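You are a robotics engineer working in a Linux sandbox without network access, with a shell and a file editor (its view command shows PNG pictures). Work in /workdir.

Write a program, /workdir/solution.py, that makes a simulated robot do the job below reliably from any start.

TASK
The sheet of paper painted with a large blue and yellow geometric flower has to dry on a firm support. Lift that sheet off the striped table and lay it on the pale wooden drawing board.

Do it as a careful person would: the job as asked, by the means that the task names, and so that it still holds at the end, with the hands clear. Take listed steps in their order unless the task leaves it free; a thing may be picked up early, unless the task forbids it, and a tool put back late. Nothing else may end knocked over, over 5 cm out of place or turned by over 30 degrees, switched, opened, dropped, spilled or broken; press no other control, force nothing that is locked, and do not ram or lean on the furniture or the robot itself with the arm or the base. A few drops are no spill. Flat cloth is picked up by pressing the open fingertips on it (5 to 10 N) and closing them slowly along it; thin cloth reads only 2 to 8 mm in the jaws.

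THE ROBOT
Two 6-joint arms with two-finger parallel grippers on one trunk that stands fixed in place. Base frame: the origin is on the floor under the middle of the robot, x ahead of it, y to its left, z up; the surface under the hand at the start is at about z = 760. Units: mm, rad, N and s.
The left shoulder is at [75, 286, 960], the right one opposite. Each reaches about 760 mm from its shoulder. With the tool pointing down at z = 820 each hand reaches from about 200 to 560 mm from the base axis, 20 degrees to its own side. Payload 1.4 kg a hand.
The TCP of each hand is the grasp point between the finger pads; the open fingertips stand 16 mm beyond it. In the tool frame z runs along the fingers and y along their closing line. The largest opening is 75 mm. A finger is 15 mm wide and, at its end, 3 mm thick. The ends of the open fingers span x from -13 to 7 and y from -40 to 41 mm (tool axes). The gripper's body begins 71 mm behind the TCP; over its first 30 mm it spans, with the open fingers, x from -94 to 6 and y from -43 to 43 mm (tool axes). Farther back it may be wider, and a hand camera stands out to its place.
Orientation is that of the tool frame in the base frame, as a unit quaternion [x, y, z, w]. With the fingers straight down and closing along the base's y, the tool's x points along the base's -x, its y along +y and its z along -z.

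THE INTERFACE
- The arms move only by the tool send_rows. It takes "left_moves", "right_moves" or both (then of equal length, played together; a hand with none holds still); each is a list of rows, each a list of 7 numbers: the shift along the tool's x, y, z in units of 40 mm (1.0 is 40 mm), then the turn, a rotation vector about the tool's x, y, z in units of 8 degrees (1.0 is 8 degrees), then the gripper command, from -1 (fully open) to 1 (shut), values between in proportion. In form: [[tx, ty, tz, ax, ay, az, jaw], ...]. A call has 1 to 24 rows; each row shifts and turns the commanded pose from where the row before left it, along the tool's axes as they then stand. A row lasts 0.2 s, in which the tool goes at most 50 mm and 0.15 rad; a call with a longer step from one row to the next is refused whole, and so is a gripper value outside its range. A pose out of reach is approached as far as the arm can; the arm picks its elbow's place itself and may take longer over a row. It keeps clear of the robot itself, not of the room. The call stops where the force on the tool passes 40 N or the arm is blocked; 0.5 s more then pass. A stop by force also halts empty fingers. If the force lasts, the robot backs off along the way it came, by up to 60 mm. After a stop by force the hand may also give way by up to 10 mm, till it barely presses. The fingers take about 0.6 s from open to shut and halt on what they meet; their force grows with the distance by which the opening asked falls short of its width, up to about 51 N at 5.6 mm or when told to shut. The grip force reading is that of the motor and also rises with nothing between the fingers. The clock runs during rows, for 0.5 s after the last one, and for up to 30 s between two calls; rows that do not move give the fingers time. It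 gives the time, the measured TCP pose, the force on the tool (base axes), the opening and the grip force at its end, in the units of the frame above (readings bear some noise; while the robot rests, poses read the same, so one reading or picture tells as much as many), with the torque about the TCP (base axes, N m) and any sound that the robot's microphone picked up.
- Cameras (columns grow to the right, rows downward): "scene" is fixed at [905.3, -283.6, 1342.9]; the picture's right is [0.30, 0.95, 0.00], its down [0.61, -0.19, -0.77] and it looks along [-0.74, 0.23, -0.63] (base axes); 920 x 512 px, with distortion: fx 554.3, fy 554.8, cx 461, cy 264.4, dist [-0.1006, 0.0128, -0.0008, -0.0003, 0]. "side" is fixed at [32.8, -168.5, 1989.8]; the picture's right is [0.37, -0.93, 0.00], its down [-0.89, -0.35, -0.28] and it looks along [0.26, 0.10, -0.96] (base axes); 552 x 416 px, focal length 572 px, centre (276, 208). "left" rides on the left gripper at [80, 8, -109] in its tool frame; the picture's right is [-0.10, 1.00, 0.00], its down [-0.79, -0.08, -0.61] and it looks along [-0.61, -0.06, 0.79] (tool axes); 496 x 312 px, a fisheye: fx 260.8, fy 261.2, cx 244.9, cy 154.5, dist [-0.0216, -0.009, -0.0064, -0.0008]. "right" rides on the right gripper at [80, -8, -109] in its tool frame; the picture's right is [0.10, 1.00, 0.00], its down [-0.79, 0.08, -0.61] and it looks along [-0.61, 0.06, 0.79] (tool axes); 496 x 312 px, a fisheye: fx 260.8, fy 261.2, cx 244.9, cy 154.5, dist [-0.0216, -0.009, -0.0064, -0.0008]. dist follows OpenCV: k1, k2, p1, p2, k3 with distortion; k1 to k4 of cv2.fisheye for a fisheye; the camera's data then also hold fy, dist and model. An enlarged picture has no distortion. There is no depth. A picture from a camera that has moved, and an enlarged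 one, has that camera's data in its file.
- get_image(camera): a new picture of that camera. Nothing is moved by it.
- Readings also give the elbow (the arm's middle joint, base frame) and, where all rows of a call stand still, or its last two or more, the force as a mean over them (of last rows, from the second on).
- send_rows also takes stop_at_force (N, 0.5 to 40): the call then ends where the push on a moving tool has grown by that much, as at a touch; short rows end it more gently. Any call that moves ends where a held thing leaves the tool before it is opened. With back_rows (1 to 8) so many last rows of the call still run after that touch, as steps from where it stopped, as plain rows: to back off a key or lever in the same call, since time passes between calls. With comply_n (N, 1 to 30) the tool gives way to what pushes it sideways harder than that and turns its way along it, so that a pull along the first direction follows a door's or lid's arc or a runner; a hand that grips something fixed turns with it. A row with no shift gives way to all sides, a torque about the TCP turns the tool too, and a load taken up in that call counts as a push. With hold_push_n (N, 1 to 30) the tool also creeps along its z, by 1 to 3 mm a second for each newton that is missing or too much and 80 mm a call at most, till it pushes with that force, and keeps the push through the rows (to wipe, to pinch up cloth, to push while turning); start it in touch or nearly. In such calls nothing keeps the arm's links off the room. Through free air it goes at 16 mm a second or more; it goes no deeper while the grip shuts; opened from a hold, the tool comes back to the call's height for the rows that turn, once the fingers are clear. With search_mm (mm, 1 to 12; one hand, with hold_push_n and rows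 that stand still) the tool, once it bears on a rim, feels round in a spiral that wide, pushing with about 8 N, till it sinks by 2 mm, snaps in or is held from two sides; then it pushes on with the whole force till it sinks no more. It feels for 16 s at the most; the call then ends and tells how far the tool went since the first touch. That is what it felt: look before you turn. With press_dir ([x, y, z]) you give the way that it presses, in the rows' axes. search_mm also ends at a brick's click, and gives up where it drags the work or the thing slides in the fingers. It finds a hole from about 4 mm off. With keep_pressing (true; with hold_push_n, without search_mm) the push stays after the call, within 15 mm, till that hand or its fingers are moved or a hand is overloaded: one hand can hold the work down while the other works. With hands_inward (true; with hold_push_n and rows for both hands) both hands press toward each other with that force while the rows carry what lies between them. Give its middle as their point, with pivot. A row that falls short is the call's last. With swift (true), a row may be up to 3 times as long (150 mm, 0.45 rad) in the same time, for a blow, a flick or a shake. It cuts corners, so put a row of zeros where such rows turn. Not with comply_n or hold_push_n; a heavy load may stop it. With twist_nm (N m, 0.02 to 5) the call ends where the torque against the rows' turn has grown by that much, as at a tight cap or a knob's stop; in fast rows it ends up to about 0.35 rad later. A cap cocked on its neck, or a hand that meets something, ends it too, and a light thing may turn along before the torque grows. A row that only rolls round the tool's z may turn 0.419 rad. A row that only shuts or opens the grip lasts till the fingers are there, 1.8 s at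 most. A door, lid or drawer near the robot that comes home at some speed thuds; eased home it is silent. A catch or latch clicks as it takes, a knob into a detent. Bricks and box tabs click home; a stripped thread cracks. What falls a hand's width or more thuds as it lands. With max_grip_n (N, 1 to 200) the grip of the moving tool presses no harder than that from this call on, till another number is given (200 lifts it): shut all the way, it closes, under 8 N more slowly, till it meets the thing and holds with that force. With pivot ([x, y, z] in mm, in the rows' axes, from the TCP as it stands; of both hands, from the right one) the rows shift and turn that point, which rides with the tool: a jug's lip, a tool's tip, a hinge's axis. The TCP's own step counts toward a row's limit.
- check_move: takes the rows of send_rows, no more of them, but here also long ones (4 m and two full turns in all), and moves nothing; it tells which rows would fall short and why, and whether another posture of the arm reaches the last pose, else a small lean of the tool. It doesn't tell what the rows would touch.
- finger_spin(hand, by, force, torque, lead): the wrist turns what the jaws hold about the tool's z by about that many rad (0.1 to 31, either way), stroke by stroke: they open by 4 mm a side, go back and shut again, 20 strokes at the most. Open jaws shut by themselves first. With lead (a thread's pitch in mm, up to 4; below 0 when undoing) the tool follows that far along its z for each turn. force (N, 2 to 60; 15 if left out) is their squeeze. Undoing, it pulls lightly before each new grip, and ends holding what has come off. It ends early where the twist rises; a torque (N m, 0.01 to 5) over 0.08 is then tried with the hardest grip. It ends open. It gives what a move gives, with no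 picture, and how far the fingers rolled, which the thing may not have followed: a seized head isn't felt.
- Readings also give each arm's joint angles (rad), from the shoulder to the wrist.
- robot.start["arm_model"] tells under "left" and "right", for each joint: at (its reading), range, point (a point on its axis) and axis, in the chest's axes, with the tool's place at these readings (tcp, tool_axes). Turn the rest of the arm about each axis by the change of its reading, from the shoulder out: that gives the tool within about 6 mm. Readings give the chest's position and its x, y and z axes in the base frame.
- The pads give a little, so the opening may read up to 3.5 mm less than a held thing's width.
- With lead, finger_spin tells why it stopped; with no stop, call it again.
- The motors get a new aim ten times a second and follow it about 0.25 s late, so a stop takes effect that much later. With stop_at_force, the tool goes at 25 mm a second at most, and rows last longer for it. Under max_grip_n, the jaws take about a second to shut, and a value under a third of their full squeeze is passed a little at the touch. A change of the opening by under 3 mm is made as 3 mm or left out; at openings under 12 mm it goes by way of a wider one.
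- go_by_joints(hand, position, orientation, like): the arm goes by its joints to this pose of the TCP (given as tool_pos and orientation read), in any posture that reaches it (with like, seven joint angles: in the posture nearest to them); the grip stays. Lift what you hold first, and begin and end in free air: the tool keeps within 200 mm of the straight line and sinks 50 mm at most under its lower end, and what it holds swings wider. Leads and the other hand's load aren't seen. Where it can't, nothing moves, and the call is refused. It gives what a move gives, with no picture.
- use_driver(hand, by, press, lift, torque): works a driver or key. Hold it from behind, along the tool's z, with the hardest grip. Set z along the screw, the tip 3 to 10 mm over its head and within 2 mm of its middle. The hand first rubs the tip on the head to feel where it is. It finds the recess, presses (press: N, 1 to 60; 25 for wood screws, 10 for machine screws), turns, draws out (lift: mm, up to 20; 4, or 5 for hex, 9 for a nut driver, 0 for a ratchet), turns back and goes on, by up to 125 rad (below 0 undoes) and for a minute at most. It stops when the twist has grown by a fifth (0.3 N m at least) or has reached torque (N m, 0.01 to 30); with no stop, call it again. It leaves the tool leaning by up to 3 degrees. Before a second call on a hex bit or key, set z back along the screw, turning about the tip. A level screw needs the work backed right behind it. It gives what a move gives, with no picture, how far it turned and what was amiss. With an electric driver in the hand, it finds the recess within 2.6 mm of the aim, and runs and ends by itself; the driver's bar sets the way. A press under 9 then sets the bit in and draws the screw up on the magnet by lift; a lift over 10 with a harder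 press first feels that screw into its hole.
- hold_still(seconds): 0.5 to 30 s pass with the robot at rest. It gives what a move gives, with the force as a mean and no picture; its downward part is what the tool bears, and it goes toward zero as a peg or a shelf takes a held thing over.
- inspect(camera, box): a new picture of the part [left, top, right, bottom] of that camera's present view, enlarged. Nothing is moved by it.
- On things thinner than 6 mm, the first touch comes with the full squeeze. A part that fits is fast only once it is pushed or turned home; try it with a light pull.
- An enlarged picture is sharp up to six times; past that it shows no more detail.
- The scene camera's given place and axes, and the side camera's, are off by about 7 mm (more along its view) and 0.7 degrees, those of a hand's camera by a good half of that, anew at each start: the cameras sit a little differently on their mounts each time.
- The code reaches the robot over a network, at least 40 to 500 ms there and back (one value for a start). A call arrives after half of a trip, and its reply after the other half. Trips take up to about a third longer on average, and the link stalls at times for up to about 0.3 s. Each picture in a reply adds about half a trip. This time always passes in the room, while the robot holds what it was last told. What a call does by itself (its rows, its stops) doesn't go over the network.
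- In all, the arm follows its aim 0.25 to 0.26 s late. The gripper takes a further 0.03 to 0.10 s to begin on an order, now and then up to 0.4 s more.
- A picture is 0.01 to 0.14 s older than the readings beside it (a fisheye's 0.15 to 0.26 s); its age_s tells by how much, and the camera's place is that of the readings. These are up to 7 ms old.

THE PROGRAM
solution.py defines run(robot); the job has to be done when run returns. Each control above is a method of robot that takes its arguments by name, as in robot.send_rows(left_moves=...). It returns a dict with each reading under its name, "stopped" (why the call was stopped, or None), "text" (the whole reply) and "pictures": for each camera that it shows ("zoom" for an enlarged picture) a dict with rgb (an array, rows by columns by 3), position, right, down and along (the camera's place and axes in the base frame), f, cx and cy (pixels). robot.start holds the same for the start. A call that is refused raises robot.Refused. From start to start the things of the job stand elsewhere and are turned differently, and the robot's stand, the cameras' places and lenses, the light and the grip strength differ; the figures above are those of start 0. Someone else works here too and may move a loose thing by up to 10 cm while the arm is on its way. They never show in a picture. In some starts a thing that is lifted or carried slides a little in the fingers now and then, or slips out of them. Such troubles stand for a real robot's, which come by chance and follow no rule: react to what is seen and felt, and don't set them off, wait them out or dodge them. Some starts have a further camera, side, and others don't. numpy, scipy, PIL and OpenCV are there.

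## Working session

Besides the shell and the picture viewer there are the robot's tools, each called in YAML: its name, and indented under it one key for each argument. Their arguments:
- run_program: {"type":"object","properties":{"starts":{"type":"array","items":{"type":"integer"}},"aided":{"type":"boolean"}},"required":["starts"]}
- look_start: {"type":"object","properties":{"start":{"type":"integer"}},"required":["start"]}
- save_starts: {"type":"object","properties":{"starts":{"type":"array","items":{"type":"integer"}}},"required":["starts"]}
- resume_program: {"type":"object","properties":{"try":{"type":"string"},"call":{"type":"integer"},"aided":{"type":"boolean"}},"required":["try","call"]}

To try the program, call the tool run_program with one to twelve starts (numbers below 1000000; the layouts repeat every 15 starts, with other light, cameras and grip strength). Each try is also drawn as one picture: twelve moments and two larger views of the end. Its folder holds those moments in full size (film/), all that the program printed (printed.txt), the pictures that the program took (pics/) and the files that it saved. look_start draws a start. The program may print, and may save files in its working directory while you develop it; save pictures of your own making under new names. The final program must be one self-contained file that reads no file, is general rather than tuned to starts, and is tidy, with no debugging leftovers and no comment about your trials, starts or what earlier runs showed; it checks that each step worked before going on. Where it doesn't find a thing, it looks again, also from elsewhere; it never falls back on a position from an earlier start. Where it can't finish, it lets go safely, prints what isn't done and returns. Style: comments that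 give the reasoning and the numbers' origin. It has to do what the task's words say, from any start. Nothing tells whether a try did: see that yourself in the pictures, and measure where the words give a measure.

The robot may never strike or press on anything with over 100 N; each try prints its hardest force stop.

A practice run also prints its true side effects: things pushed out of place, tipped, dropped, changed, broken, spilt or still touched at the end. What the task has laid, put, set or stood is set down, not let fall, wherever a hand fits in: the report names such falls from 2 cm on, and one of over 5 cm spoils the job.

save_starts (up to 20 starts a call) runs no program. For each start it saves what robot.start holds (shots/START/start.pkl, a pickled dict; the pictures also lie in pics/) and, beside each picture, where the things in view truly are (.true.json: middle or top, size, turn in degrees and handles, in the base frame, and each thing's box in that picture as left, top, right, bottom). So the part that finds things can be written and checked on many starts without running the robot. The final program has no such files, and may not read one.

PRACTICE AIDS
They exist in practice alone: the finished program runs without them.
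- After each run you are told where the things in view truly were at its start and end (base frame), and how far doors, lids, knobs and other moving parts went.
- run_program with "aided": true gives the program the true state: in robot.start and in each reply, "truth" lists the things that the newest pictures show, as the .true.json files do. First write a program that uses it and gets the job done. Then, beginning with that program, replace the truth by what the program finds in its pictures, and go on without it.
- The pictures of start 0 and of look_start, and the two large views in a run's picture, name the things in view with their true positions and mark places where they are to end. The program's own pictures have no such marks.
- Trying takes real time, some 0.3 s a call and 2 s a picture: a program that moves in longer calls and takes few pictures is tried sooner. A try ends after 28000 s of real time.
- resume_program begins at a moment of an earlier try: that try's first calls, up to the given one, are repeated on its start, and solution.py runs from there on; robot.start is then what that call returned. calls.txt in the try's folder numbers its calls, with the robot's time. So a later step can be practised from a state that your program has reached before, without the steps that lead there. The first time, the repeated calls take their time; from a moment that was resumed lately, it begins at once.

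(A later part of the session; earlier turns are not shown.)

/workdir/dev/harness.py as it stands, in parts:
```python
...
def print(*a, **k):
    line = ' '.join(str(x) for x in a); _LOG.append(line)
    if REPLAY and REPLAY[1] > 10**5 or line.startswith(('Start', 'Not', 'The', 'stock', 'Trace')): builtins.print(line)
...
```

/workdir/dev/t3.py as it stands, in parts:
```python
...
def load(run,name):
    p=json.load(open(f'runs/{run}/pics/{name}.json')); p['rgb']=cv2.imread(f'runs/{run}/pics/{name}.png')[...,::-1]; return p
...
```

```bash
cd /workdir; cat src/d_job.py
```

```text
# ---------------------------------------------------------------- the job

OPEN, NARROW = 50.0, 16.0            # jaws: room for a corner to rise between them; one fingertip pressing
UPRIGHT, RAMP = 20.0, 52.0           # lean of the taking hand: a stop for the corner, then a slope it slides up
SKEW = 15.0                          # swings the gripper's wide side up and away from the paint box
CORNER_HEIGHT = 2.5                  # the painted paper curls up by this much at its corners
HOLD_DISTANCE = 135.0                # corner to holding finger: enough free paper to bend without a crease
HOLD_FORCE, DRAG_FORCE = 4.0, 1.2    # paper slides on wood at about 0.3 of the load, and not on the fingertip
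GRIP_HEIGHT = 24.0                   # with the fingertip this high, the sheet bends no tighter than it springs back
GRIP_TO_MIDDLE = 66.0                # half the diagonal is 111 mm, of which 45 end up in the jaws
CARRY_HEIGHT = 160.0                 # the sheet hangs 140 mm below the fingertip
CLOSE_UP = [150, 80, 260, 170]       # the lower fingertip and what lies before it, in the hand's picture


class Press:
    """A fingertip set down on the sheet, which holds it there or drags it along."""

    def __init__(self, rig, arm, spot, axes):
        rig.move(arm.goal(spot + UP * 25, axes, NARROW))
        rig.touch_down(arm, spot, axes)
        self.arm, self.tip, self.axes = arm, arm.tip(), arm.pose()[1]

    def drag(self, shift):
        self.tip = self.tip + shift
        return self.arm.goal(self.tip, self.axes, push=shift / np.linalg.norm(shift) * DRAG_FORCE - UP * HOLD_FORCE)

    def release(self, drift=0.0):
        return self.arm.goal(self.tip + drift + UP * 25, self.axes)


class Job:
    def __init__(self, robot):
        self.rig = Rig(robot)
        self.taker, self.helper = self.rig.arms["right"], self.rig.arms["left"]
        self.board = None
        self.sightings = {}          # camera: (view, fit) of the sheet at the latest look
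        self.heading = 50.0          # the way the taking hand points; this one suits both arms' reach

    # ---- looking

    def look_round(self, *cameras):
        return {camera: self.rig.look(camera) for camera in self.rig.first_views if not cameras or camera in cameras}

    def surface(self, point):
        """The point on the table or the board that lies under this one."""
        return flat(point) + UP * (BOARD_Z if self.board and self.board.margin(point) > 0 else TABLE_Z)

    def locate_board(self, views):
        fits = agreeing({camera: find_board(view) for camera, view in views.items()})
        if fits:
            self.board = combine(list(fits.values()))
        return bool(fits)

    def locate_sheet(self, views, heading=None):
        """The sheet as all cameras together see it, or None."""
        fits = {camera: find_sheet(view, TABLE_Z + 1) for camera, view in views.items()}
        for camera, found in fits.items():
            if found and self.surface(found[0].middle)[2] > TABLE_Z:
                fits[camera] = find_sheet(views[camera], BOARD_Z + 1)
        fits = agreeing(fits, heading)
        self.sightings = {camera: (views[camera], fit) for camera, fit in fits.items()}
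        return combine(list(fits.values())) if fits else None

    def lookout(self, arm, turn=0):
        """A hand well off to its own side, out of the fixed cameras' way, its camera facing the work."""
        tip, heading = ([300, -270, 965], 120) if arm is self.taker else ([300, 400, 965], -140)
        return arm.goal(np.array(tip, float), arm.posture(heading + turn, 0))

    def take_stock(self, views):
        """Finds board and sheet; where one is missing, looks again with the hands' cameras turned."""
        for turn in (0, -25, 25, None):
            sheet = self.locate_sheet(views) if self.locate_board(views) else None
            if sheet or turn is None:
                return sheet
            self.rig.move(self.lookout(self.taker, turn), self.lookout(self.helper, turn))
            views = self.look_round()

    # ---- making room

    def corner_of(self, sheet, heading):
        """The corner whose way inward is nearest to this heading, and that way."""
        quarter = round(wrap(heading - sheet.heading - 225) / 90)
        return self.surface(sheet.corners()[quarter % 4]), wrap(sheet.heading + 225 + 90 * quarter)

    def plan_scoop(self, sheet):
        """The corner to take, the way into it and the holding hand's axes; None if out of reach."""
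        taker, helper = self.taker, self.helper
        for wish in (self.heading, 50):
            corner, heading = self.corner_of(sheet, wish)
            spot = corner + level(heading) * HOLD_DISTANCE
            if taker.reaches((corner + UP * 50, taker.posture(heading, UPRIGHT)),
                             (corner, taker.posture(heading, RAMP, SKEW))):
                for lean in (45, 51, 57):        # the flatter the hand, the farther it gets
                    axes = helper.posture(heading - 90, lean)
                    if helper.reaches((spot + UP * 25, axes), (spot + level(heading) * 12, axes)):
                        return corner, heading, axes
        return None

    def bare_table(self, sheet, points):
        """At which points some camera sees bare table, or the sheet itself.

        Each picture is read relative to its own fit of the sheet, which cancels that camera's error.
        """
        wood = np.max([view.sample(view.wood, fit.middle + (points - sheet.middle) @ fit.onto(sheet), fit.error)
                       for view, fit in self.sightings.values()], axis=0)
        return ((wood > 0.5) & (self.board.margin(points) < -5)) | (sheet.margin(points) > -6)

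    def way_to_room(self, sheet, spare):
        """How to shift the sheet so that it is in reach, with bare table at its corner; None if it is so now.

        The fingertip needs about 15 mm around the corner, and the camera needs wood to see it against.
        """
        points = sheet.middle + grid([-220, 221] * 2, 4.0, 0)
        blocked = ~self.bare_table(sheet, points)

        def clutter(place, radius):
            corner = self.corner_of(place, self.heading)[0]
            return blocked[np.linalg.norm(points - corner, axis=2) < radius].mean()

        def cost(shift):
            place = sheet.shifted(shift)
            return clutter(place, 35) + 20 * blocked[place.margin(points) > -8].mean() + np.linalg.norm(shift) / 1000

        def in_reach(place, spare):
            return self.plan_scoop(place) and self.plan_scoop(place.shifted([spare, -spare / 2, 0]))

        if clutter(sheet, 18 + spare) < 0.1 and in_reach(sheet, spare):
            return None
        for shift in sorted(grid([-90, 91] * 2, 15.0, 0).reshape(-1, 3), key=cost):
            if in_reach(sheet.shifted(shift), 20):
                return shift if shift.any() else None
        return flat([540, -50, 0] - sheet.middle) / 2      # far off: half way to where both hands reach well

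    def slide(self, spot, shift):
        """Drags the sheet by one fingertip pressed on it at spot."""
        rig, taker = self.rig, self.taker
        postures = (taker.posture(heading, lean) for lean in (30, 50) for heading in (60, 90, 30, 120))
        axes = next((axes for axes in postures
                     if taker.reaches((spot + UP * 130, axes), (spot, axes), (spot + shift, axes))), None)
        if axes is None:
            raise Trouble("the painting is out of reach")
        rig.move(taker.goal(spot + UP * 130, axes, NARROW))
        press = Press(rig, taker, spot, axes)
        steps = int(np.linalg.norm(shift) // 30) + 1
        for _ in range(steps):
            rig.move(press.drag(shift / steps), seconds=1.2)
        rig.move(press.release(), seconds=0.8)

    # ---- picking up

    def approach(self, sheet):
        """Brings both hands over the sheet and has each find its true place against it."""
        rig, taker, helper = self.rig, self.taker, self.helper
        corner, heading, axes = self.plan_scoop(sheet)
        standby = corner + level(heading) * (HOLD_DISTANCE - 30) + level(heading + 90) * 110 + UP * 130
        for height in (50, 70, 90):
            rig.move(taker.goal(corner - level(heading) * 10 + UP * height, taker.posture(heading, UPRIGHT), OPEN),
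                     helper.goal(standby, axes, NARROW))
            finger = find_finger(rig.look("right", CLOSE_UP), taker)
            if finger is not None:
                taker.camera_at -= finger @ taker.pose()[1]
            now = self.locate_sheet(self.look_round(), sheet.heading)
            if now and np.linalg.norm(now.middle - sheet.middle) > 35:       # more than the cameras disagree by
                raise Trouble("the painting has been moved")
            if finger is not None and "right" in self.sightings:
                for side, arm in rig.arms.items():
                    if side in self.sightings:
                        arm.correct(*self.sightings[side], now)
                corner, self.heading = self.corner_of(now, heading)
                return corner, axes
        raise Trouble("the right hand gets no clear view of the painting")

    def corner_offset(self, plane, height=0.0, reach=18):
        """How far the corner lies ahead of the pad and to the left of its middle; None if it is not seen."""
        taker = self.taker
        view, tip = self.rig.look("right", CLOSE_UP), taker.tip()
        near = tip + plane[0] * 8 + UP * (CORNER_HEIGHT - height)
        corner = find_corner(view, taker, near, heading_of(plane[0]), reach)
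        # The pad lies 2.7 mm ahead of the finger's lowest edge: its thickness, at the upright lean.
        return None if corner is None else plane @ (corner - tip) - [2.7, -0.5]

    def meet_corner(self, press, corner, plane):
        """Stands the lower finger on the table before the corner and feeds the corner against its pad."""
        rig, taker = self.rig, self.taker
        axes = taker.posture(heading_of(plane[0]), UPRIGHT)
        rig.move(taker.goal(corner - plane[0] * 12 + UP * 18, axes), seconds=0.8)
        offset = self.corner_offset(plane, taker.tip()[2] - corner[2], reach=24)
        standing = touching = False
        for _ in range(14):
            if offset is None:
                raise Trouble("the corner is not to be seen")
            gap, side = offset
            if touching and abs(side) < 3:       # farther out it slips off the pad's edge
                return side
            if standing and not touching and 0 < gap < 14 and abs(side) < 1.5 + 0.4 * max(gap, 2.5):
                # The gap reads 1 to 3 mm at contact, so the last step is taken blind, and a little too far.
                touching = gap < 3.2
                step = gap + 1.5 if touching else np.clip(gap - 3, 1.5, 4)
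                rig.move(press.drag(-np.array([step, 0.6 * side]) @ plane), seconds=0.6)
            else:
                # A landing is true to about 3 mm, so 8 mm are left.
                spot = flat(taker.tip() + (offset - [8, 0]) @ plane) + UP * corner[2]
                rig.move(taker.goal(spot + UP * 11, axes), seconds=0.6)
                rig.touch_down(taker, spot, axes)
                standing, touching = True, False
            offset = self.corner_offset(plane)
        raise Trouble("the corner does not meet the pad")

    def scoop(self, press, plane, side):
        """Tips the finger back into a ramp, feeds the corner up it and closes on it."""
        rig, taker = self.rig, self.taker
        tip, ahead, heading = taker.tip(), plane[0], heading_of(plane[0])
        for part in (1 / 3, 2 / 3, 1):
            # The readings drift by up to 5 mm as the wrist turns; 5 N keep the tip on its spot through that.
            axes = taker.posture(heading, UPRIGHT + (RAMP - UPRIGHT) * part, SKEW * part)
            rig.move(taker.goal(tip, axes, push=ahead - UP * 5), press.drag(-ahead * 2), seconds=1.2)
            taker.shift[2] += tip[2] - taker.tip()[2]
        rig.move(press.drag(-ahead * 4), seconds=0.6)
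        # The camera looks from the left, so a risen corner appears shifted to the right, or is lost.
        # One that has stayed where it was would buckle under any more feed.
        offset = self.corner_offset(plane)
        if offset is not None and offset[1] > side - 3.5:
            raise Trouble("the corner does not ride up the pad")
        rig.move(press.drag(-ahead * 6), seconds=0.6)
        rig.move(taker.goal(taker.tip() + ahead * 20 + UP * GRIP_HEIGHT, axes, 14), seconds=1.4)
        rig.move(taker.grip(0), seconds=0.8)
        self.check_grip()

    def holding(self):
        return self.taker.opening == 0 and self.taker.width() > 0.6      # the sheet reads 1.5 mm, empty jaws 0

    def check_grip(self):
        if not self.holding():
            raise Trouble("the painting is not in the jaws")

    def pick_up(self, sheet):
        rig, taker = self.rig, self.taker
        corner, axes = self.approach(sheet)
        plane = np.array([level(self.heading), level(self.heading + 90)])
        press = Press(rig, self.helper, self.surface(corner + plane[0] * HOLD_DISTANCE), axes)
        # Under load the finger gives way by about 4 mm along its length. This takes
        # that back, and takes up the joints' slack in the direction of the feed.
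        rig.move(press.drag(np.array([-3, 4]) @ plane), seconds=0.6)
        self.scoop(press, plane, self.meet_corner(press, corner, plane))
        rig.move(press.release(plane[0] * 5), seconds=0.8)
        rig.move(taker.goal(flat(taker.tip()) + UP * (TABLE_Z + CARRY_HEIGHT), taker.posture(self.heading, RAMP, SKEW)),
                 self.lookout(self.helper))
        self.check_grip()

    # ---- laying down

    def lay_heading(self):
        """A heading near the arm's easiest, 100, that lays the sheet about square on the board."""
        taker, middle = self.taker, self.board.middle

        def cost(heading):
            return abs(wrap(heading - self.board.heading - 45, 90)) + (heading - 100) ** 2 / 50

        for heading in sorted(range(20, 135, 5), key=cost):
            axes, tip = taker.posture(heading, RAMP, SKEW), middle - level(heading) * GRIP_TO_MIDDLE
            if taker.reaches((tip + UP * CARRY_HEIGHT, axes), (tip, axes), (tip - level(heading) * 55, axes)):
                return heading
        raise Trouble("the board is out of reach")

    def carry(self):
        """Brings the sheet over the board, following it if it is moved. Gives the spot for the fingertip."""
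        cameras = "scene", "side", "left"
        self.locate_board(self.look_round(*cameras))
        for _ in range(4):
            middle, self.heading = self.board.middle, self.lay_heading()
            spot = middle - level(self.heading) * GRIP_TO_MIDDLE
            self.rig.move(self.taker.goal(flat(spot) + UP * (TABLE_Z + CARRY_HEIGHT),
                                          self.taker.posture(self.heading, RAMP, SKEW)), seconds=2.4)
            self.check_grip()
            self.locate_board(self.look_round(*cameras))
            if np.linalg.norm(self.board.middle - middle) < 25:
                return spot
        raise Trouble("the board does not stay in place")

    def set_down(self, spot):
        """Lowers the sheet until most of it lies, then draws the lower finger out from under its corner."""
        rig, taker = self.rig, self.taker
        axes, back = taker.posture(self.heading, RAMP, SKEW), -level(self.heading)
        rig.move(taker.goal(spot + UP * (GRIP_HEIGHT + 4), axes), seconds=2.4)
        rig.move(taker.goal(spot + back * 10 + UP * 15, axes, 30), seconds=1.0)
        rig.move(taker.goal(spot + back * 55 + UP * 15, axes), seconds=1.6)
        rig.move(taker.goal(spot + back * 70 + UP * 90, axes))

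    # ---- the whole

    def stand_clear(self):
        """From any state: puts down what is held, lifts the fingertips and draws both hands aside."""
        rig = self.rig
        if self.holding():
            self.set_down(self.surface(self.taker.tip()))
        for arm in (self.helper, self.taker):
            if arm.tip()[2] < TABLE_Z + 60:
                axes = arm.pose()[1]
                # The taking finger may have the corner on it, so it backs out, but only once it is unloaded.
                back = -flat(axes[:, 2]) * (50 if arm is self.taker else 0)
                rig.move(arm.goal(arm.tip() + UP * 8, axes, max(arm.opening, NARROW)), seconds=0.6)
                rig.move(arm.goal(arm.tip() + back + UP * 20, axes), seconds=1.2)
                rig.move(arm.goal(arm.tip() + UP * 70, axes))
        for arm in rig.arms.values():
            arm.forget_correction()      # it holds only near the posture in which it was found
        rig.move(self.lookout(self.taker), self.lookout(self.helper))

    def improve(self, sheet, after_trouble):
        """Does the next thing that the sheet's place calls for."""
        margin = self.board.margin(sheet.middle)
        if margin > -30:
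            # It already lies on the board in part: pressed where the board bears it, it slides on.
            toward = flat(self.board.middle - sheet.middle)
            inset = toward / np.linalg.norm(toward) * max(0, 25 - margin)
            self.slide(self.surface(sheet.middle + inset), toward)
            return
        shift = self.way_to_room(sheet, 15 if after_trouble else 0)
        if shift is not None:
            self.slide(self.surface(sheet.middle), shift)
        else:
            self.pick_up(sheet)
            self.set_down(self.carry())

    def do(self):
        """Looks and acts in turn until the sheet is seen lying well on the board."""
        views, after_trouble = self.rig.first_views, False
        for tries_left in range(12, -1, -1):
            sheet = self.take_stock(views)
            if sheet is None:
                raise Trouble("the painting or the board is not to be seen")
            # 10 mm to spare cover what the cameras may be off by.
            if self.board.margin(sheet.corners()).min() > 10 and np.linalg.norm(sheet.middle - self.board.middle) < 35:
                return
            if tries_left == 0:
                raise Trouble("the painting does not lie well on the board")
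            try:
                self.improve(sheet, after_trouble)
                after_trouble = False
            except (Trouble, self.rig.robot.Refused) as trouble:
                print("Starting over:", trouble)
                after_trouble = True
            self.stand_clear()
            views = self.look_round()


def run(robot):
    try:
        Job(robot).do()
        print("The painting lies on the drawing board.")
    except (Trouble, robot.Refused) as trouble:
        print("Not done:", trouble)
```

```bash
cd /workdir; cat dev/build.sh; cat dev/lg.sh; cat dev/sc.py; cat dev/sq.py; ls dev; cat dev/harness.py 2>/dev/null
```

```text
#!/bin/bash
# build.sh [final | run call]
cd /workdir
cat src/a_head.py src/b_vision.py src/c_arms.py src/d_job.py > solution.py
if [ "$1" != final ]; then
  cat dev/harness.py >> solution.py
  if [ -n "$1" ]; then echo "REPLAY = ('/workdir/runs/$1/rec.pkl', $2)" >> solution.py; else echo "REPLAY = None" >> solution.py; fi
fi
python3 -m py_compile solution.py
#!/bin/bash
# lg.sh run first last
sed -n "$2,$3p" runs/$1/log.txt | sed -E 's/TRUE (\[[^]]*\]) \[[^]]*\] (\[[^]]*\]) \[[^]]*\] (\[[^]]*\])/\1 C1 \2/; s/ open 0.0//; s/ top [0-9]+//; s/ 0.0 (inspect right|get_image)//; s/array//g; s/  +/ /g; s/\[ /[/g' | grep -vE '^\[[0-9]+\] (left|side|right) ' | cut -c1-${4:-170}
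import sys,re,glob
# one line per pick attempt: hand fits, corner offsets (gap,side) and the true corner height
for d in sys.argv[1:]:
    out=[];cur='';z=''
    for l in open(d+'/log.txt'):
        m=re.search(r'TRUE \[[^]]*\] \[[^]]*\] \[([^]]*)\]',l)
        if m: z=m.group(1).split()[2][1:]
        if l.startswith('corner'):
            m=re.match(r'corner \[([^]]*)\]',l); cur+=' '+('%.0f,%.0f'%tuple(map(float,m.group(1).split())) if m else 'N')+('' if z in('62','63') else '^'+z)
        if l.startswith('Starting') or (l.lower().startswith('stock') and cur): out.append(cur+(' X '+l[15:40].strip() if l.startswith('Start') else ' OK')); cur=''
    for o in out[:3]: print(d[5:],o)
import sys,glob,cv2,numpy as np
# sq.py cols w run:first:last ...
cols,w=int(sys.argv[1]),int(sys.argv[2]); ims=[]
for a in sys.argv[3:]:
    r,i,j=a.split(':')
    for f in sorted(glob.glob('runs/%s/pics/*zoom.png'%r))[int(i):int(j)]:
        im=cv2.resize(cv2.imread(f),(w,w),interpolation=cv2.INTER_AREA); cv2.putText(im,r[4:]+' '+f.split('/')[-1][:3],(3,14),0,.5,(0,255,0),1); ims.append(im)
while len(ims)%cols: ims.append(ims[0]*0)
cv2.imwrite('dev/m.jpg',np.vstack([np.hstack(ims[i:i+cols]) for i in range(0,len(ims),cols)]),[1,88])
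build.sh
cam.py
e1.py
e10.py
e11.py
e2.py
e3.py
e4.py
e5.py
e6.py
e7.py
e8.py
e9.py
fitk.py
fitk2.py
harness.py
k1.py
k2.py
k3.py
k4.py
k5.py
lg.sh
lib0.py
lib1.py
lib2.py
m.jpg
mkres.py
mont.py
ov0.jpg
ov1.jpg
ov2.jpg
ov3.jpg
r2.py
reg.py
replay.py
res.py
sc.py
sq.py
src_v20
summ.py
t1.py
t2.py
t3.py
t4.py
t5.py
t6.py
t7.py
t8.py
t9.py
v1.py


# ---- development harness
import pickle, traceback
np.set_printoptions(suppress=True, precision=1, linewidth=200)
class Recorder:
    def __init__(s, robot, replay=None, upto=0):
        s.robot, s.log, s.replay, s.upto = robot, [], replay, upto
        s.start = replay[0][2] if replay else robot.start
        s.Refused = getattr(robot, 'Refused', RuntimeError)
        s.log.append(('start', {}, dict(s.start)))
    def __getattr__(s, name):
        def call(**k):
            n = len(s.log)
            if s.replay and n <= s.upto:
                if n >= len(s.replay): raise SystemExit('end of record')
                assert s.replay[n][0] == name, (n, name, s.replay[n][0])
                r = s.replay[n][2]
                if name == 'send_rows':
                    for key in k:
                        old = s.replay[n][1].get(key)
                        if key.endswith('moves') and (old is None or np.shape(old) != np.shape(k[key]) or np.abs(np.array(old) - k[key]).max() > 1e-3): print('   (replayed call differs)')
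                    k = s.replay[n][1]
            else:
                r = getattr(s.robot, name)(**k)
            s.log.append((name, k, dict(r)))
            out = '[%d] %.1f %s' % (n, r.get('clock', 0), name if name != 'send_rows' else '')
            if name == 'send_rows':
                for side in ('right', 'left'):
                    if side + '_moves' in k: out += ' %s %s F%s w %.1f/%.0f' % (side[0].upper(), np.array(r[side + '_tool_pos']), np.array(r[side + '_ft_force']), r[side + '_grip_width'], r[side + '_gripper_force'])
                out += ' ' + str(r['stopped'] or '') + ''.join(' %s: %s' % (a, v) for a, v in r.items() if 'reach' in a or 'sound' in a)
            else:
                out += ' ' + str(k.get('camera', ''))
                for t in r.get('truth') or []:
                    if t['name'] == 'flower painting': out += ' TRUE %s %s top %d open %s' % (np.array(t['centre']).astype(int), ' '.join(str(np.array(c).astype(int)) for c in t['own_corners']), t['top_z'], t['lies_open'])
            print(out)
            return r
        return call
_run = run
import builtins
_LOG = []
def print(*a, **k):
    line = ' '.join(str(x) for x in a); _LOG.append(line)
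    if REPLAY and REPLAY[1] > 10**5 or line.startswith(('Start', 'Not', 'The', 'stock', 'Trace')): builtins.print(line)
def _spy(cls, name, show):
    f = getattr(cls, name)
    def g(self, *a, **k):
        r = f(self, *a, **k); show(self, r, *a); return r
    setattr(cls, name, g)
_spy(Job, 'corner_offset', lambda j, r, *a: print('corner', r))
_spy(Job, 'locate_sheet', lambda j, r, *a: print('sheet', *['%s %s %.0f;' % (c, f.middle[:2].round(), wrap(f.heading, 180)) for c, (v, f) in j.sightings.items()]))
_spy(Job, 'take_stock', lambda j, r, *a: print('Stock', r and r.middle.round(), j.board and j.board.middle.round(), r and j.board.margin(r.corners()).min().round()))
_spy(Job, 'way_to_room', lambda j, r, *a: r is None or print('The slide', r))
_spy(Arm, 'correct', lambda j, r, *a: print('correct', j.side, j.shift, np.degrees(rotvec(j.tilt))))
def run(robot):
    replay = pickle.load(open(REPLAY[0], 'rb')) if REPLAY else None
    rec = Recorder(robot, replay, REPLAY[1] if REPLAY else 0)
    try: _run(rec)
    except Exception: print(traceback.format_exc())
    finally:
        if robot is not None: pickle.dump(rec.log, open('rec.pkl', 'wb')); open('log.txt', 'w').write('\n'.join(_LOG) + '\n')
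```

```bash
cd /workdir; python3 dev/sc.py runs/021*; ls runs/021_start14 runs/021_start14/pics | head -80
```

```text
021_start0  11,-8 6,3 4,3 8,-0 5,-0 3,-0 3,-0 2,-0 N^73 OK
021_start14  5,-5 5,6 6,-1 6,-1 3,-1 1,-1 -2,-3 X the corner does not ride
021_start14  9,-13 5,5 7,-0 3,-0 1,0 0,-6^67 OK
021_start2  14,-10 8,-4 4,-2 2,0 1,1 N^71 OK
021_start4  14,-6 6,1 3,1 1,0 N^71 X stopped in row 1 (right h
021_start4  X the right hand cannot rea
021_start4  X the right hand cannot rea
021_start8  10,-6 11,-4 9,-2 6,-2 2,1 1,1 N^72 OK
runs/021_start14:
calls.txt
film
film.png
log.txt
pics
printed.txt
rec.pkl
solution.py

runs/021_start14/pics:
000_left.json
000_left.png
000_right.json
000_right.png
000_scene.json
000_scene.png
000_side.json
000_side.png
002_zoom.json
002_zoom.png
003_scene.json
003_scene.png
004_right.json
004_right.png
005_left.json
005_left.png
006_side.json
006_side.png
012_zoom.json
012_zoom.png
016_zoom.json
016_zoom.png
019_zoom.json
019_zoom.png
021_zoom.json
021_zoom.png
024_zoom.json
024_zoom.png
026_zoom.json
026_zoom.png
032_zoom.json
032_zoom.png
042_scene.json
042_scene.png
043_right.json
043_right.png
044_left.json
044_left.png
045_side.json
045_side.png
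060_scene.json
060_scene.png
061_right.json
061_right.png
062_left.json
062_left.png
063_side.json
063_side.png
066_zoom.json
066_zoom.png
067_scene.json
067_scene.png
068_right.json
068_right.png
069_left.json
069_left.png
070_side.json
070_side.png
076_zoom.json
076_zoom.png
080_zoom.json
080_zoom.png
083_zoom.json
083_zoom.png
085_zoom.json
085_zoom.png
088_zoom.json
088_zoom.png
094_zoom.json
```

```bash
cd /workdir; dev/lg.sh 021_start14 1 62 200; python3 dev/sq.py 4 330 021_start14:0:8
```

```text
sheet scene [599. -22.] 3; right [595. 6.] 5; side [580. -18.] 1;
Stock [592. -17. 761.] [341. 221. 766.] -222.0
[1] 4.3 R [533. -95.5 835.6] F[-10.3 -3. 0.5] w 49.9/0 L [508.9 49.5 908.6] F[3.7 -1. 2.3] w 15.6/0 
[2] [593 -20 761] C1 [525 -106 763]
[3] scene [593 -20 761] C1 [525 -106 763]
sheet scene [598. -22.] 3; right [596. -1.] 3; left [602. -21.] 1; side [587. -16.] 2;
correct right [-2.1 -3.9 17.8] [5.6 -0.2 -1.1]
correct left [-7.5 3. 21.6] [-0.6 -1. 1.6]
[7] 8.3 L [621.3 -2.1 783.7] F[-12.2 3.9 2.3] w 15.6/0 
[8] 9.9 L [630.3 -5.5 770.5] F[-7. 1.7 4.4] w 15.4/0 
[9] 11.1 L [623.9 -6.1 769.5] F[-1.5 0.9 4.8] w 15.3/0 
[10] 12.5 R [537.4 -89. 787.8] F[-1.7 -0.4 1.8] w 49.9/0 
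[11] [596 -23 761] C1 [524 -107 763]
corner [4.6 -5.3]
[12] 13.9 R [538.2 -96.2 778.3] F[-7.6 -2.3 0.8] w 49.9/0 
[13] 15.6 R [536.7 -93.9 777.5] F[-3.1 -2.4 9.2] w 49.9/0 
[14] [596 -23 761] C1 [524 -107 763]
corner [4.8 5.6]
[15] 17.0 R [528. -91.8 782.5] F[6.9 1.8 -1.6] w 49.9/0 
[16] 18.6 R [531.7 -92.3 777.9] F[3.3 1.7 5.1] w 49.9/0 
[17] [596 -23 761] C1 [524 -107 763]
corner [6.2 -0.6]
[18] 20.0 L [623.7 -7.5 769.8] F[-1.8 2. 2.9] w 15.3/0 
[19] [596 -23 761] C1 [524 -107 763]
corner [6.2 -0.7]
[20] 21.4 L [621.1 -10.6 769.9] F[7. -0.6 1.9] w 15.3/0 
[21] [594 -27 761] C1 [522 -110 763]
corner [2.8 -0.9]
[22] 22.8 L [619.1 -12.1 770. ] F[7.2 -0.9 2.7] w 15.3/0 
[23] [592 -28 761] C1 [521 -111 763]
corner [1.2 -0.8]
[24] 24.8 R [528.1 -94.1 779.8] F[3.9 1.3 2.7] w 49.8/0 L [616.8 -12.3 769.6] F[0. 0.8 3.3] w 15.3/0 
[25] 26.8 R [524.7 -96.9 780.5] F[4.7 2. 1.3] w 49.6/0 L [614.4 -16.1 770.1] F[5.9 -0.9 1. ] w 15.3/0 
[26] 28.6 R [516.3 -101.9 780.6] F[3.3 0.8 1. ] w 49.8/0 L [614.3 -16.1 769.8] F[5.6 0. 2.1] w 15.3/0 
[27] 29.8 L [612.7 -18.7 769.7] F[4. 0.1 2. ] w 15.3/0 
[28] [586 -35 761] C1 [514 -118 763]
corner [-1.6 -2.7]
Starting over: the corner does not ride up the pad
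[29] 31.2 L [611.5 -17. 771.8] F[5.6 -1.7 -4.2] w 15.6/0 
[30] 33.0 L [610.1 -15.4 785.4] F[6.2 -2. -2.3] w 15.6/0 
[31] 34.1 L [609.2 -13.5 855.4] F[-2. 0. -2.7] w 15.6/0 
[32] 35.3 R [515.2 -102.2 786.7] F[2.6 0.1 -3.8] w 49.9/0 
[33] 37.1 R [478.6 -121.9 805.1] F[4.7 2.3 -3.9] w 49.9/0 
[34] 38.1 R [477.9 -123. 874.3] F[0.8 0. -4.3] w 49.9/0 
[35] 41.5 R [286.2 -245.9 982.7] F[0. -1. -2.2] w 49.9/0 L [289.7 391.6 978.9] F[3.3 -0.6 1.3] w 15.6/0 
[36] scene [585 -34 761] C1 [514 -118 763]
sheet scene [591. -39.] 1; right [575. -19.] 5; side [576. -34.] 0;
Stock [585. -36. 761.] [340. 219. 766.] -216.0
The slide [0. 30. 0.]
[40] 47.4 R [586.3 -33. 910. ] F[-12.2 -5. -0.8] w 16.1/0 
[41] 48.6 R [587.1 -36. 804.2] F[2.3 1.6 2.6] w 16.1/0 
[42] 50.3 R [586.9 -35.7 773.7] F[1.1 -1.4 1.3] w 16.1/0 
[43] 51.9 R [589.1 -34.9 772.3] F[1. 1.4 2.8] w 16.1/0 
[44] 53.7 R [587.7 -17.2 772.2] F[-5.9 -3.7 4.7] w 15.8/0 
[45] 55.5 R [588.7 -1.2 772.6] F[-4.1 -3.9 5.6] w 15.8/0 
[46] 56.9 R [589. -7.1 792.9] F[-6.1 -1.8 -1.5] w 16.1/0 
```

View /workdir/dev/m.jpg

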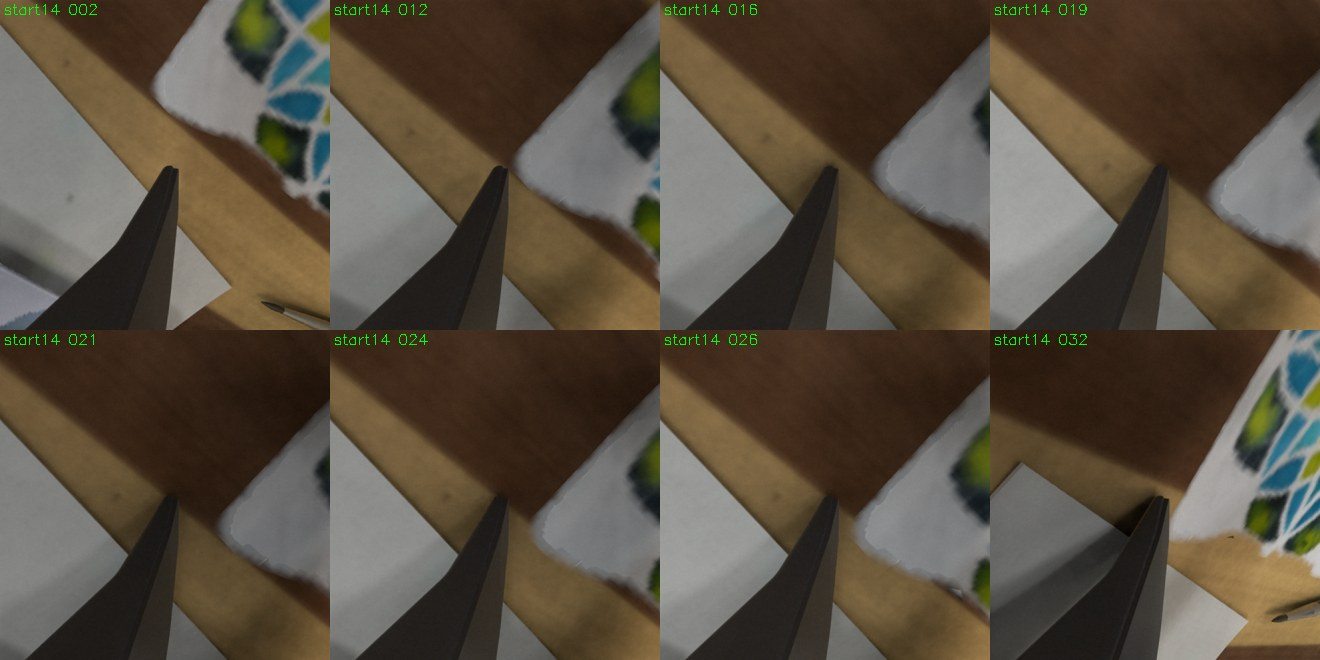

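```bash
cd /workdir; dev/lg.sh 021_start4 1 125 190 | grep -vE '^\[[0-9]+\] \[' | sed -n 1,100p; cat dev/t6.py; cat dev/k5.py
```

```text
sheet scene [631. -91.] 2; right [627. -52.] 1; side [626. -69.] 2;
Stock [626. -77. 761.] [365. 207. 766.] -204.0
[1] 5.7 R [566.2 -156.9 835.7] F[-12.5 -0.7 0.2] w 50.0/0 L [537.6 -6.3 908.6] F[-3.9 1.4 2.5] w 15.8/0 
[3] scene [643 -70 761] C1 [575 -157 763]
sheet scene [631. -91.] 3; right [635. -62.] 1; left [634. -75.] -1; side [632. -68.] 2;
correct right [-10.2 -12.6 -4.8] [0.8 5.4 0.9]
correct left [-9.6 -3.6 2.5] [1.6 4.5 2.9]
[7] 10.4 L [658.4 -49.8 803.1] F[-14.3 4.9 4.5] w 15.8/0 
[8] 12.1 L [662.3 -55.3 785.1] F[-7.7 3.1 3.9] w 15.8/0 
[9] 13.4 L [656. -54.4 784.4] F[12. -3.2 -0.5] w 15.5/0 
[10] 14.9 R [576.3 -141.6 804.7] F[-6.6 -1.7 2.2] w 50.0/0 
corner [14.5 -6.1]
[12] 16.5 R [585. -141.8 801.3] F[-6.7 -0.7 0.9] w 50.0/0 
[13] 18.2 R [584.8 -140.2 791.2] F[-2.4 -0.2 5.4] w 50.0/0 
corner [6.5 0.6]
[15] 19.8 L [653.6 -58.6 784.1] F[0.2 1. 2.9] w 15.8/0 
corner [2.8 0.8]
[17] 21.5 L [651.9 -60.6 783.9] F[-4.5 3.7 6. ] w 15.8/0 
corner [0.9 0.4]
[19] 23.7 R [578.3 -144.4 798.5] F[5.7 -0.1 5.3] w 49.7/0 L [651.8 -62. 784. ] F[-0.6 2.2 3.7] w 15.8/0 
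[20] 25.6 R [571.1 -148. 804.1] F[2.1 -1.9 6.4] w 49.7/0 L [648.6 -64.2 784. ] F[7.5 -0.9 0.6] w 15.8/0 
[21] 27.5 R [563.2 -152.2 806.5] F[-3.5 -3.7 12.8] w 49.7/0 L [647.9 -64.8 783.7] F[-3. 2.9 3.8] w 15.8/0 
[22] 28.8 L [644.8 -68.7 784.1] F[6.8 -1.5 1.3] w 15.8/0 
corner None
[24] 30.5 L [640.5 -73.5 784.1] F[7.2 -1.3 1.7] w 15.8/0 
[25] 31.4 R [564.7 -152.7 809.8] F[-0.8 -1.3 1.2] w 44.6/0 stopped in row 1 (right hand): the force on the tool passed its limit at 40 N (the readings are from after the stop); the commanded
Starting over: stopped in row 1 (right hand): the force on the tool passed its limit at 40 N (the readings are from after the stop); the commanded pose is now the measured one
[26] 32.7 L [640.3 -71.5 787.6] F[10.1 -4.9 -5. ] w 15.8/0 
[27] 34.6 L [637.3 -70.5 797. ] F[6.2 -3.5 -2.8] w 15.8/0 
[28] 35.9 L [634.3 -69.5 857.8] F[-3.8 3. -0.5] w 15.8/0 
[29] 37.2 R [562.2 -153.3 809.6] F[1.2 0.5 -3. ] w 14.8/0 
[30] 39.2 R [525.2 -174.4 822.3] F[4.1 0.2 -2.7] w 14.8/0 
[31] 40.4 R [523.8 -174.7 886.4] F[-4. 1.5 -2.1] w 14.8/0 
[32] 44.3 R [298.2 -257.3 984.4] F[-1.8 -0.5 -2.5] w 14.8/0 L [291.1 390.7 986.6] F[1.2 -1.1 0.6] w 15.8/0 
[33] scene [630 -78 761] C1 [557 -161 763]
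sheet scene [619. -102.] -0; side [615. -80.] -0;
Stock [615. -95. 761.] [367. 205. 766.] -202.0
The slide [0. 30. 0.]
[37] 51.4 R [617.3 -91.4 901.8] F[-9.7 -2.7 -1. ] w 14.8/0 
[38] 52.8 R [616.9 -98. 797.7] F[2.1 2.4 2. ] w 14.8/0 
[39] 54.5 R [626.2 -91.7 791.3] F[0.7 0.3 7. ] w 14.4/0 
[40] 56.4 R [626.9 -77.6 791.5] F[-5.9 -4.7 5.3] w 14.4/0 
[41] 58.3 R [628.2 -62.1 792.2] F[-4.2 -3.3 6.4] w 14.4/0 
[42] 59.8 R [624.1 -63.4 805.1] F[-1. -0.9 -1.5] w 14.8/0 
[43] 61.1 R [623.4 -63.9 807.7] F[-0.1 -0.2 -2. ] w 14.8/0 
[44] 63.1 R [598.9 -78.4 817.2] F[7.9 3.7 -1.6] w 14.8/0 
[45] 64.2 R [598. -78.5 879.5] F[-1.3 -0.5 -2.6] w 14.8/0 
[46] 67.5 R [292.2 -259.9 979.7] F[5.4 1.1 1.6] w 14.8/0 L [292.2 390.1 985.7] F[0.9 -0.1 0.8] w 15.8/0 
[47] scene [639 -48 761] C1 [563 -128 763]
sheet scene [626. -66.] -3; side [627. -45.] -3;
Stock [625. -60. 761.] [368. 205. 766.] -201.0
[51] 74.2 R [560.1 -135.7 832.4] F[0.4 -0.4 0.8] w 50.8/0 L [546.3 12.6 908.2] F[-3.4 0.8 0.7] w 15.8/0 
[53] scene [639 -48 761] C1 [563 -128 763]
sheet scene [626. -70.] -3; right [685. -41.] 1; left [629. -52.] -7; side [627. -43.] -3;
correct right [-49. -11.1 3.1] [-3.5 -0.4 -4.4]
correct left [4.4 -7.8 1.3] [1.7 4.3 3.6]
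[57] 79.2 L [655.3 -31.4 795.8] F[-14.8 5.5 4.1] w 15.8/0 
[58] 80.9 L [661.9 -35.3 785.4] F[-7.8 2.3 3.7] w 15.8/0 
[59] 82.2 L [656.6 -35.7 784.7] F[10.3 -3.2 2.2] w 15.5/0 
Starting over: the right hand cannot reach [555. -143. 778.]
[60] 83.5 L [655. -34.6 790.9] F[-13.8 5.7 2.7] w 15.8/0 
[61] 85.4 L [651.2 -34.2 799.5] F[14.4 -6.7 -4. ] w 15.8/0 
[62] 86.6 L [645.6 -32.5 855.9] F[-10.4 4.3 -0.7] w 15.8/0 
[63] 87.9 R [558.8 -135.5 837.4] F[-1.3 -0.8 -1.5] w 50.8/0 
[64] 89.8 R [542.5 -141.8 850.2] F[6.8 1.5 -0.9] w 50.8/0 
[65] 90.9 R [541.2 -140.6 916.3] F[0.3 -0.2 -1.8] w 50.8/0 
[66] 94.6 R [284.7 -241.2 979.6] F[6.5 2. 2.9] w 50.8/0 L [291. 388.8 986.3] F[0.8 -1.6 -0.5] w 15.8/0 
[67] scene [638 -51 761] C1 [561 -130 763]
sheet scene [624. -68.] -3; side [622. -52.] -4;
Stock [621. -64. 761.] [373. 202. 766.] -192.0
[71] 101.4 R [552.5 -137.5 832.1] F[-5.8 -2.1 0.3] w 50.8/0 L [542. 9.7 906.4] F[-6.8 1.6 -0.9] w 15.8/0 
[73] scene [638 -51 761] C1 [561 -130 763]
sheet scene [622. -70.] -3; right [680. -42.] 0; left [628. -54.] -7; side [624. -46.] -4;
correct right [-46.7 -10.8 1.1] [-2.8 -0.1 -3.9]
correct left [2.1 -5.8 1.7] [1.7 4.3 3.4]
[77] 106.3 L [653.1 -34.1 793.3] F[-14.9 4.3 2. ] w 15.8/0 
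[78] 108.0 L [661.6 -39.7 785.1] F[-14.5 6.6 6.4] w 15.8/0 
[79] 109.3 L [656.5 -39.8 784.6] F[7.9 -3. 2.2] w 15.5/0 
Starting over: the right hand cannot reach [551. -143. 778.]
[80] 110.6 L [654.1 -39.3 786.7] F[-9.3 3.7 0.5] w 15.8/0 
[81] 112.5 L [650.6 -39.2 794.7] F[6.6 -3.2 -1.9] w 15.8/0 
[82] 113.6 L [647.4 -39. 853.4] F[10.8 -3.8 -2.8] w 15.8/0 
[83] 114.9 R [551.5 -137.6 836.3] F[-2.9 -0.6 -2.3] w 50.8/0 
[84] 116.8 R [535.2 -144.9 849.5] F[8. 1.4 -0.9] w 50.8/0 
[85] 118.3 R [533.9 -145.4 917.3] F[-9.1 -1.1 -2.3] w 50.8/0 
[86] 122.0 R [284.1 -242.9 979.8] F[3.6 0.5 1.6] w 50.8/0 L [291.7 391.6 986.6] F[5.1 0.2 2.4] w 15.8/0 
[87] scene [634 -52 761] C1 [557 -130 763]
sheet scene [622. -71.] -4; side [621. -46.] -4;
Stock [619. -64. 761.] [372. 202. 766.] -191.0
[91] 128.0 R [549.8 -139. 831.6] F[-9.2 -1.3 0.1] w 50.8/0 L [541.7 10.9 908. ] F[1.6 0.1 0.6] w 15.8/0 
[93] scene [634 -52 761] C1 [557 -130 763]
sheet scene [620. -73.] -4; right [676. -45.] 0; left [624. -53.] -7; side [621. -45.] -4;
import sys,pickle,glob,time
exec(''.join(open('src/'+f).read() for f in ('a_head.py','b_vision.py','c_arms.py','d_job.py'))); np.set_printoptions(suppress=True,precision=0,linewidth=200)
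def job(s):
    class R: start=pickle.load(open('shots/%d/start.pkl'%s,'rb'))
    j=Job(R); v=j.rig.first_views; t=time.process_time()
    j.locate_board(v); sheet=j.locate_sheet(v); t1=time.process_time()
    a=j.way_to_room(sheet,0); t2=time.process_time(); b=j.way_to_room(sheet,15); t3=time.process_time()
    return '%d %s %s | %s %s | %.1f %.1f %.1f s'%(s,sheet.middle[:2],' '.join('%s:%.0f'%(c[:2],wrap(f.heading,180)) for c,(_,f) in j.sightings.items()),a,b,t1-t,t2-t1,t3-t2)
from multiprocessing import Pool
print('\n'.join(Pool(4).map(job,range(20))))
exec(''.join(open('src/'+f).read() for f in ('a_head.py','b_vision.py','c_arms.py')))
import pickle
L=pickle.load(open('runs/018_start7/rec.pkl','rb'))
class R: start=L[0][2]
rig=Rig(R); A=rig.arms['right']; B=rig.arms['left']; rig.state=L[1][2]
np.set_printoptions(suppress=True,precision=2,linewidth=200)
print(A.limits.T); print(A.camera_at,B.camera_at)
def mg(arm,tip,ax,w):
    q=arm.angles_for(np.array(tip,float),ax,w)
    if q is None: return ' -- '
    m=np.minimum(q-arm.limits[:,0],arm.limits[:,1]-q); return '%.2f/%d'%(m.min(),m.argmin()+1)
for arm,tips,hs in ((B,[(330,400,1030),(330,400,980),(400,350,980),(450,330,960),(480,300,960)],(-150,-130,-110,-90,-70,-50,-30,0)),(A,[(300,-260,1000),(330,-280,980),(400,-280,960)],(150,130,110,90,70,50,30,0))):
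    print(arm.side,hs)
    for t in tips:
        for lean in (0,20):
            print(t,lean,*[mg(arm,t,arm.posture(h,lean),16) for h in hs])
for arm,h in ((B,-90),(B,-45),(A,90),(A,120)):
    ax=arm.posture(h,0); print(arm.side,h,'camera at',ax@arm.camera_at,'looks',(arm.camera_axes@ax.T)[2])
```

```bash
cd /workdir; cat > dev/q1.py <<'E'
import sys,pickle,numpy as np
np.set_printoptions(suppress=True,precision=2,linewidth=200)
L=pickle.load(open('runs/%s/rec.pkl'%sys.argv[1],'rb'))
for i in range(int(sys.argv[2]),int(sys.argv[3])):
    n,k,r=L[i]
    if n=='send_rows' and 'right_moves' in k:
        print(i,np.array(r['right_joint angles']),np.array(r['right_ft_force']),len(k['right_moves']),np.array(k['right_moves'][0])*[40,40,40,8,8,8,1], (r['stopped'] or '')[:30])
for i,(n,k,r) in enumerate(L):
    if r.get('stopped'): print('STOP',i,np.array(r['right_joint angles']),np.array(r['left_joint angles']),r['stopped'][:50])
E
python3 dev/q1.py 021_start4 10 32; python3 dev/q1.py 021_start14 10 30; python3 -c "
import pickle
L=pickle.load(open('runs/021_start4/rec.pkl','rb')); print(L[0][2]['arm_model']['right']['range'])"; grep -n "hardest" runs/021_start4/*.txt | head
```

```text
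10 [0.18 0.97 0.   1.17 0.64 1.4  0.96] [-6.6 -1.7  2.2] 4 [ 1.27  1.06  9.5  -0.44 -1.07 -0.34 -0.33] 
12 [0.17 1.01 0.   1.1  0.66 1.39 0.96] [-6.7 -0.7  0.9] 3 [-2.53  1.16  1.24 -0.16  0.17 -0.04 -0.33] 
13 [0.18 1.02 0.   1.11 0.63 1.39 0.96] [-2.4 -0.2  5.4] 5 [ 0.87 -1.75  4.1   0.1  -0.11  0.02 -0.33] 
19 [0.15 0.85 0.   1.5  0.22 1.35 1.  ] [ 5.7 -0.1  5.3] 6 [ 1.05 -2.41 -1.29 -1.38 -0.61  0.19 -0.33] 
20 [ 0.14  0.76  0.    1.79 -0.17  1.3   1.05] [ 2.1 -1.9  6.4] 6 [ 0.59 -1.11 -1.09 -1.57 -0.71  0.28 -0.33] 
21 [ 0.12  0.75  0.    2.01 -0.57  1.27  1.14] [-3.5 -3.7 12.8] 6 [ 0.82 -2.72  0.31 -1.31 -0.74  0.49 -0.33] 
25 [ 0.12  0.74  0.    2.01 -0.58  1.26  1.14] [-0.8 -1.3  1.2] 7 [-1.82  8.83 -2.28 -1.17 -0.35 -0.26 -0.2 ] stopped in row 1 (right hand):
29 [ 0.12  0.73  0.    2.01 -0.55  1.28  1.14] [ 1.2  0.5 -3. ] 3 [-1.02  4.22 -1.86 -0.09 -0.1  -0.04  0.61] 
30 [ 0.07  0.6   0.    2.2  -0.6   1.24  1.11] [ 4.1  0.2 -2.7] 6 [ 0.15 -2.78 -7.43 -0.07 -0.   -0.05  0.57] 
31 [ 0.07  0.4   0.    2.16 -0.36  1.24  1.11] [-4.   1.5 -2.1] 2 [ -6.61  27.33 -17.36  -0.     0.02   0.08   0.57] 
STOP 25 [ 0.12  0.74  0.    2.01 -0.58  1.26  1.14] [ 0.44  1.33  0.    1.01 -0.3   1.26  1.36] stopped in row 1 (right hand): the force on the to
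STOP 103 [0.17 1.31 0.   0.51 0.98 1.28 1.01] [0.36 1.38 0.   0.75 0.13 1.14 1.2 ] stopped in row 4 (right hand): the force on the to
10 [0.32 0.97 0.   1.2  0.68 1.49 1.04] [-1.7 -0.4  1.8] 4 [ 0.79 -2.85 12.59  1.17 -0.88 -0.94 -0.33] 
12 [0.3  1.   0.   1.18 0.7  1.48 1.03] [-7.6 -2.3  0.8] 3 [-2.34 -2.2   2.01  0.18  0.4   0.25 -0.33] 
13 [0.3  1.   0.   1.19 0.69 1.48 1.03] [-3.1 -2.4  9.2] 5 [ 1.03 -1.2   4.26  0.09 -0.12 -0.02 -0.33] 
15 [0.32 0.97 0.   1.22 0.7  1.48 1.04] [ 6.9  1.8 -1.6] 3 [  1.95   2.52 -12.89  -0.17  -0.09   0.03  -0.33] 
16 [0.31 0.97 0.   1.25 0.65 1.48 1.04] [3.3 1.7 5.1] 5 [-0.25 -2.02  5.27  0.09  0.06  0.11 -0.33] 
24 [0.3  0.81 0.   1.6  0.25 1.46 1.07] [3.9 1.3 2.7] 6 [ 0.84 -1.78 -1.09 -1.5  -0.69  0.08 -0.33] 
25 [ 0.29  0.73  0.    1.89 -0.17  1.45  1.1 ] [4.7 2.  1.3] 6 [ 0.77 -1.78 -0.35 -1.54 -0.71  0.24 -0.33] 
26 [ 0.29  0.71  0.    2.11 -0.56  1.45  1.16] [3.3 0.8 1. ] 6 [ 0.55 -1.67 -0.15 -1.52 -0.74  0.4  -0.33] 
[[-2.58309, 3.01942], [-1.53589, 2.05949], [0.0, 0.0], [0.03491, 3.05433], [-1.53589, 1.53589], [0.03491, 3.10669], [-2.05949, 2.05949]]
```

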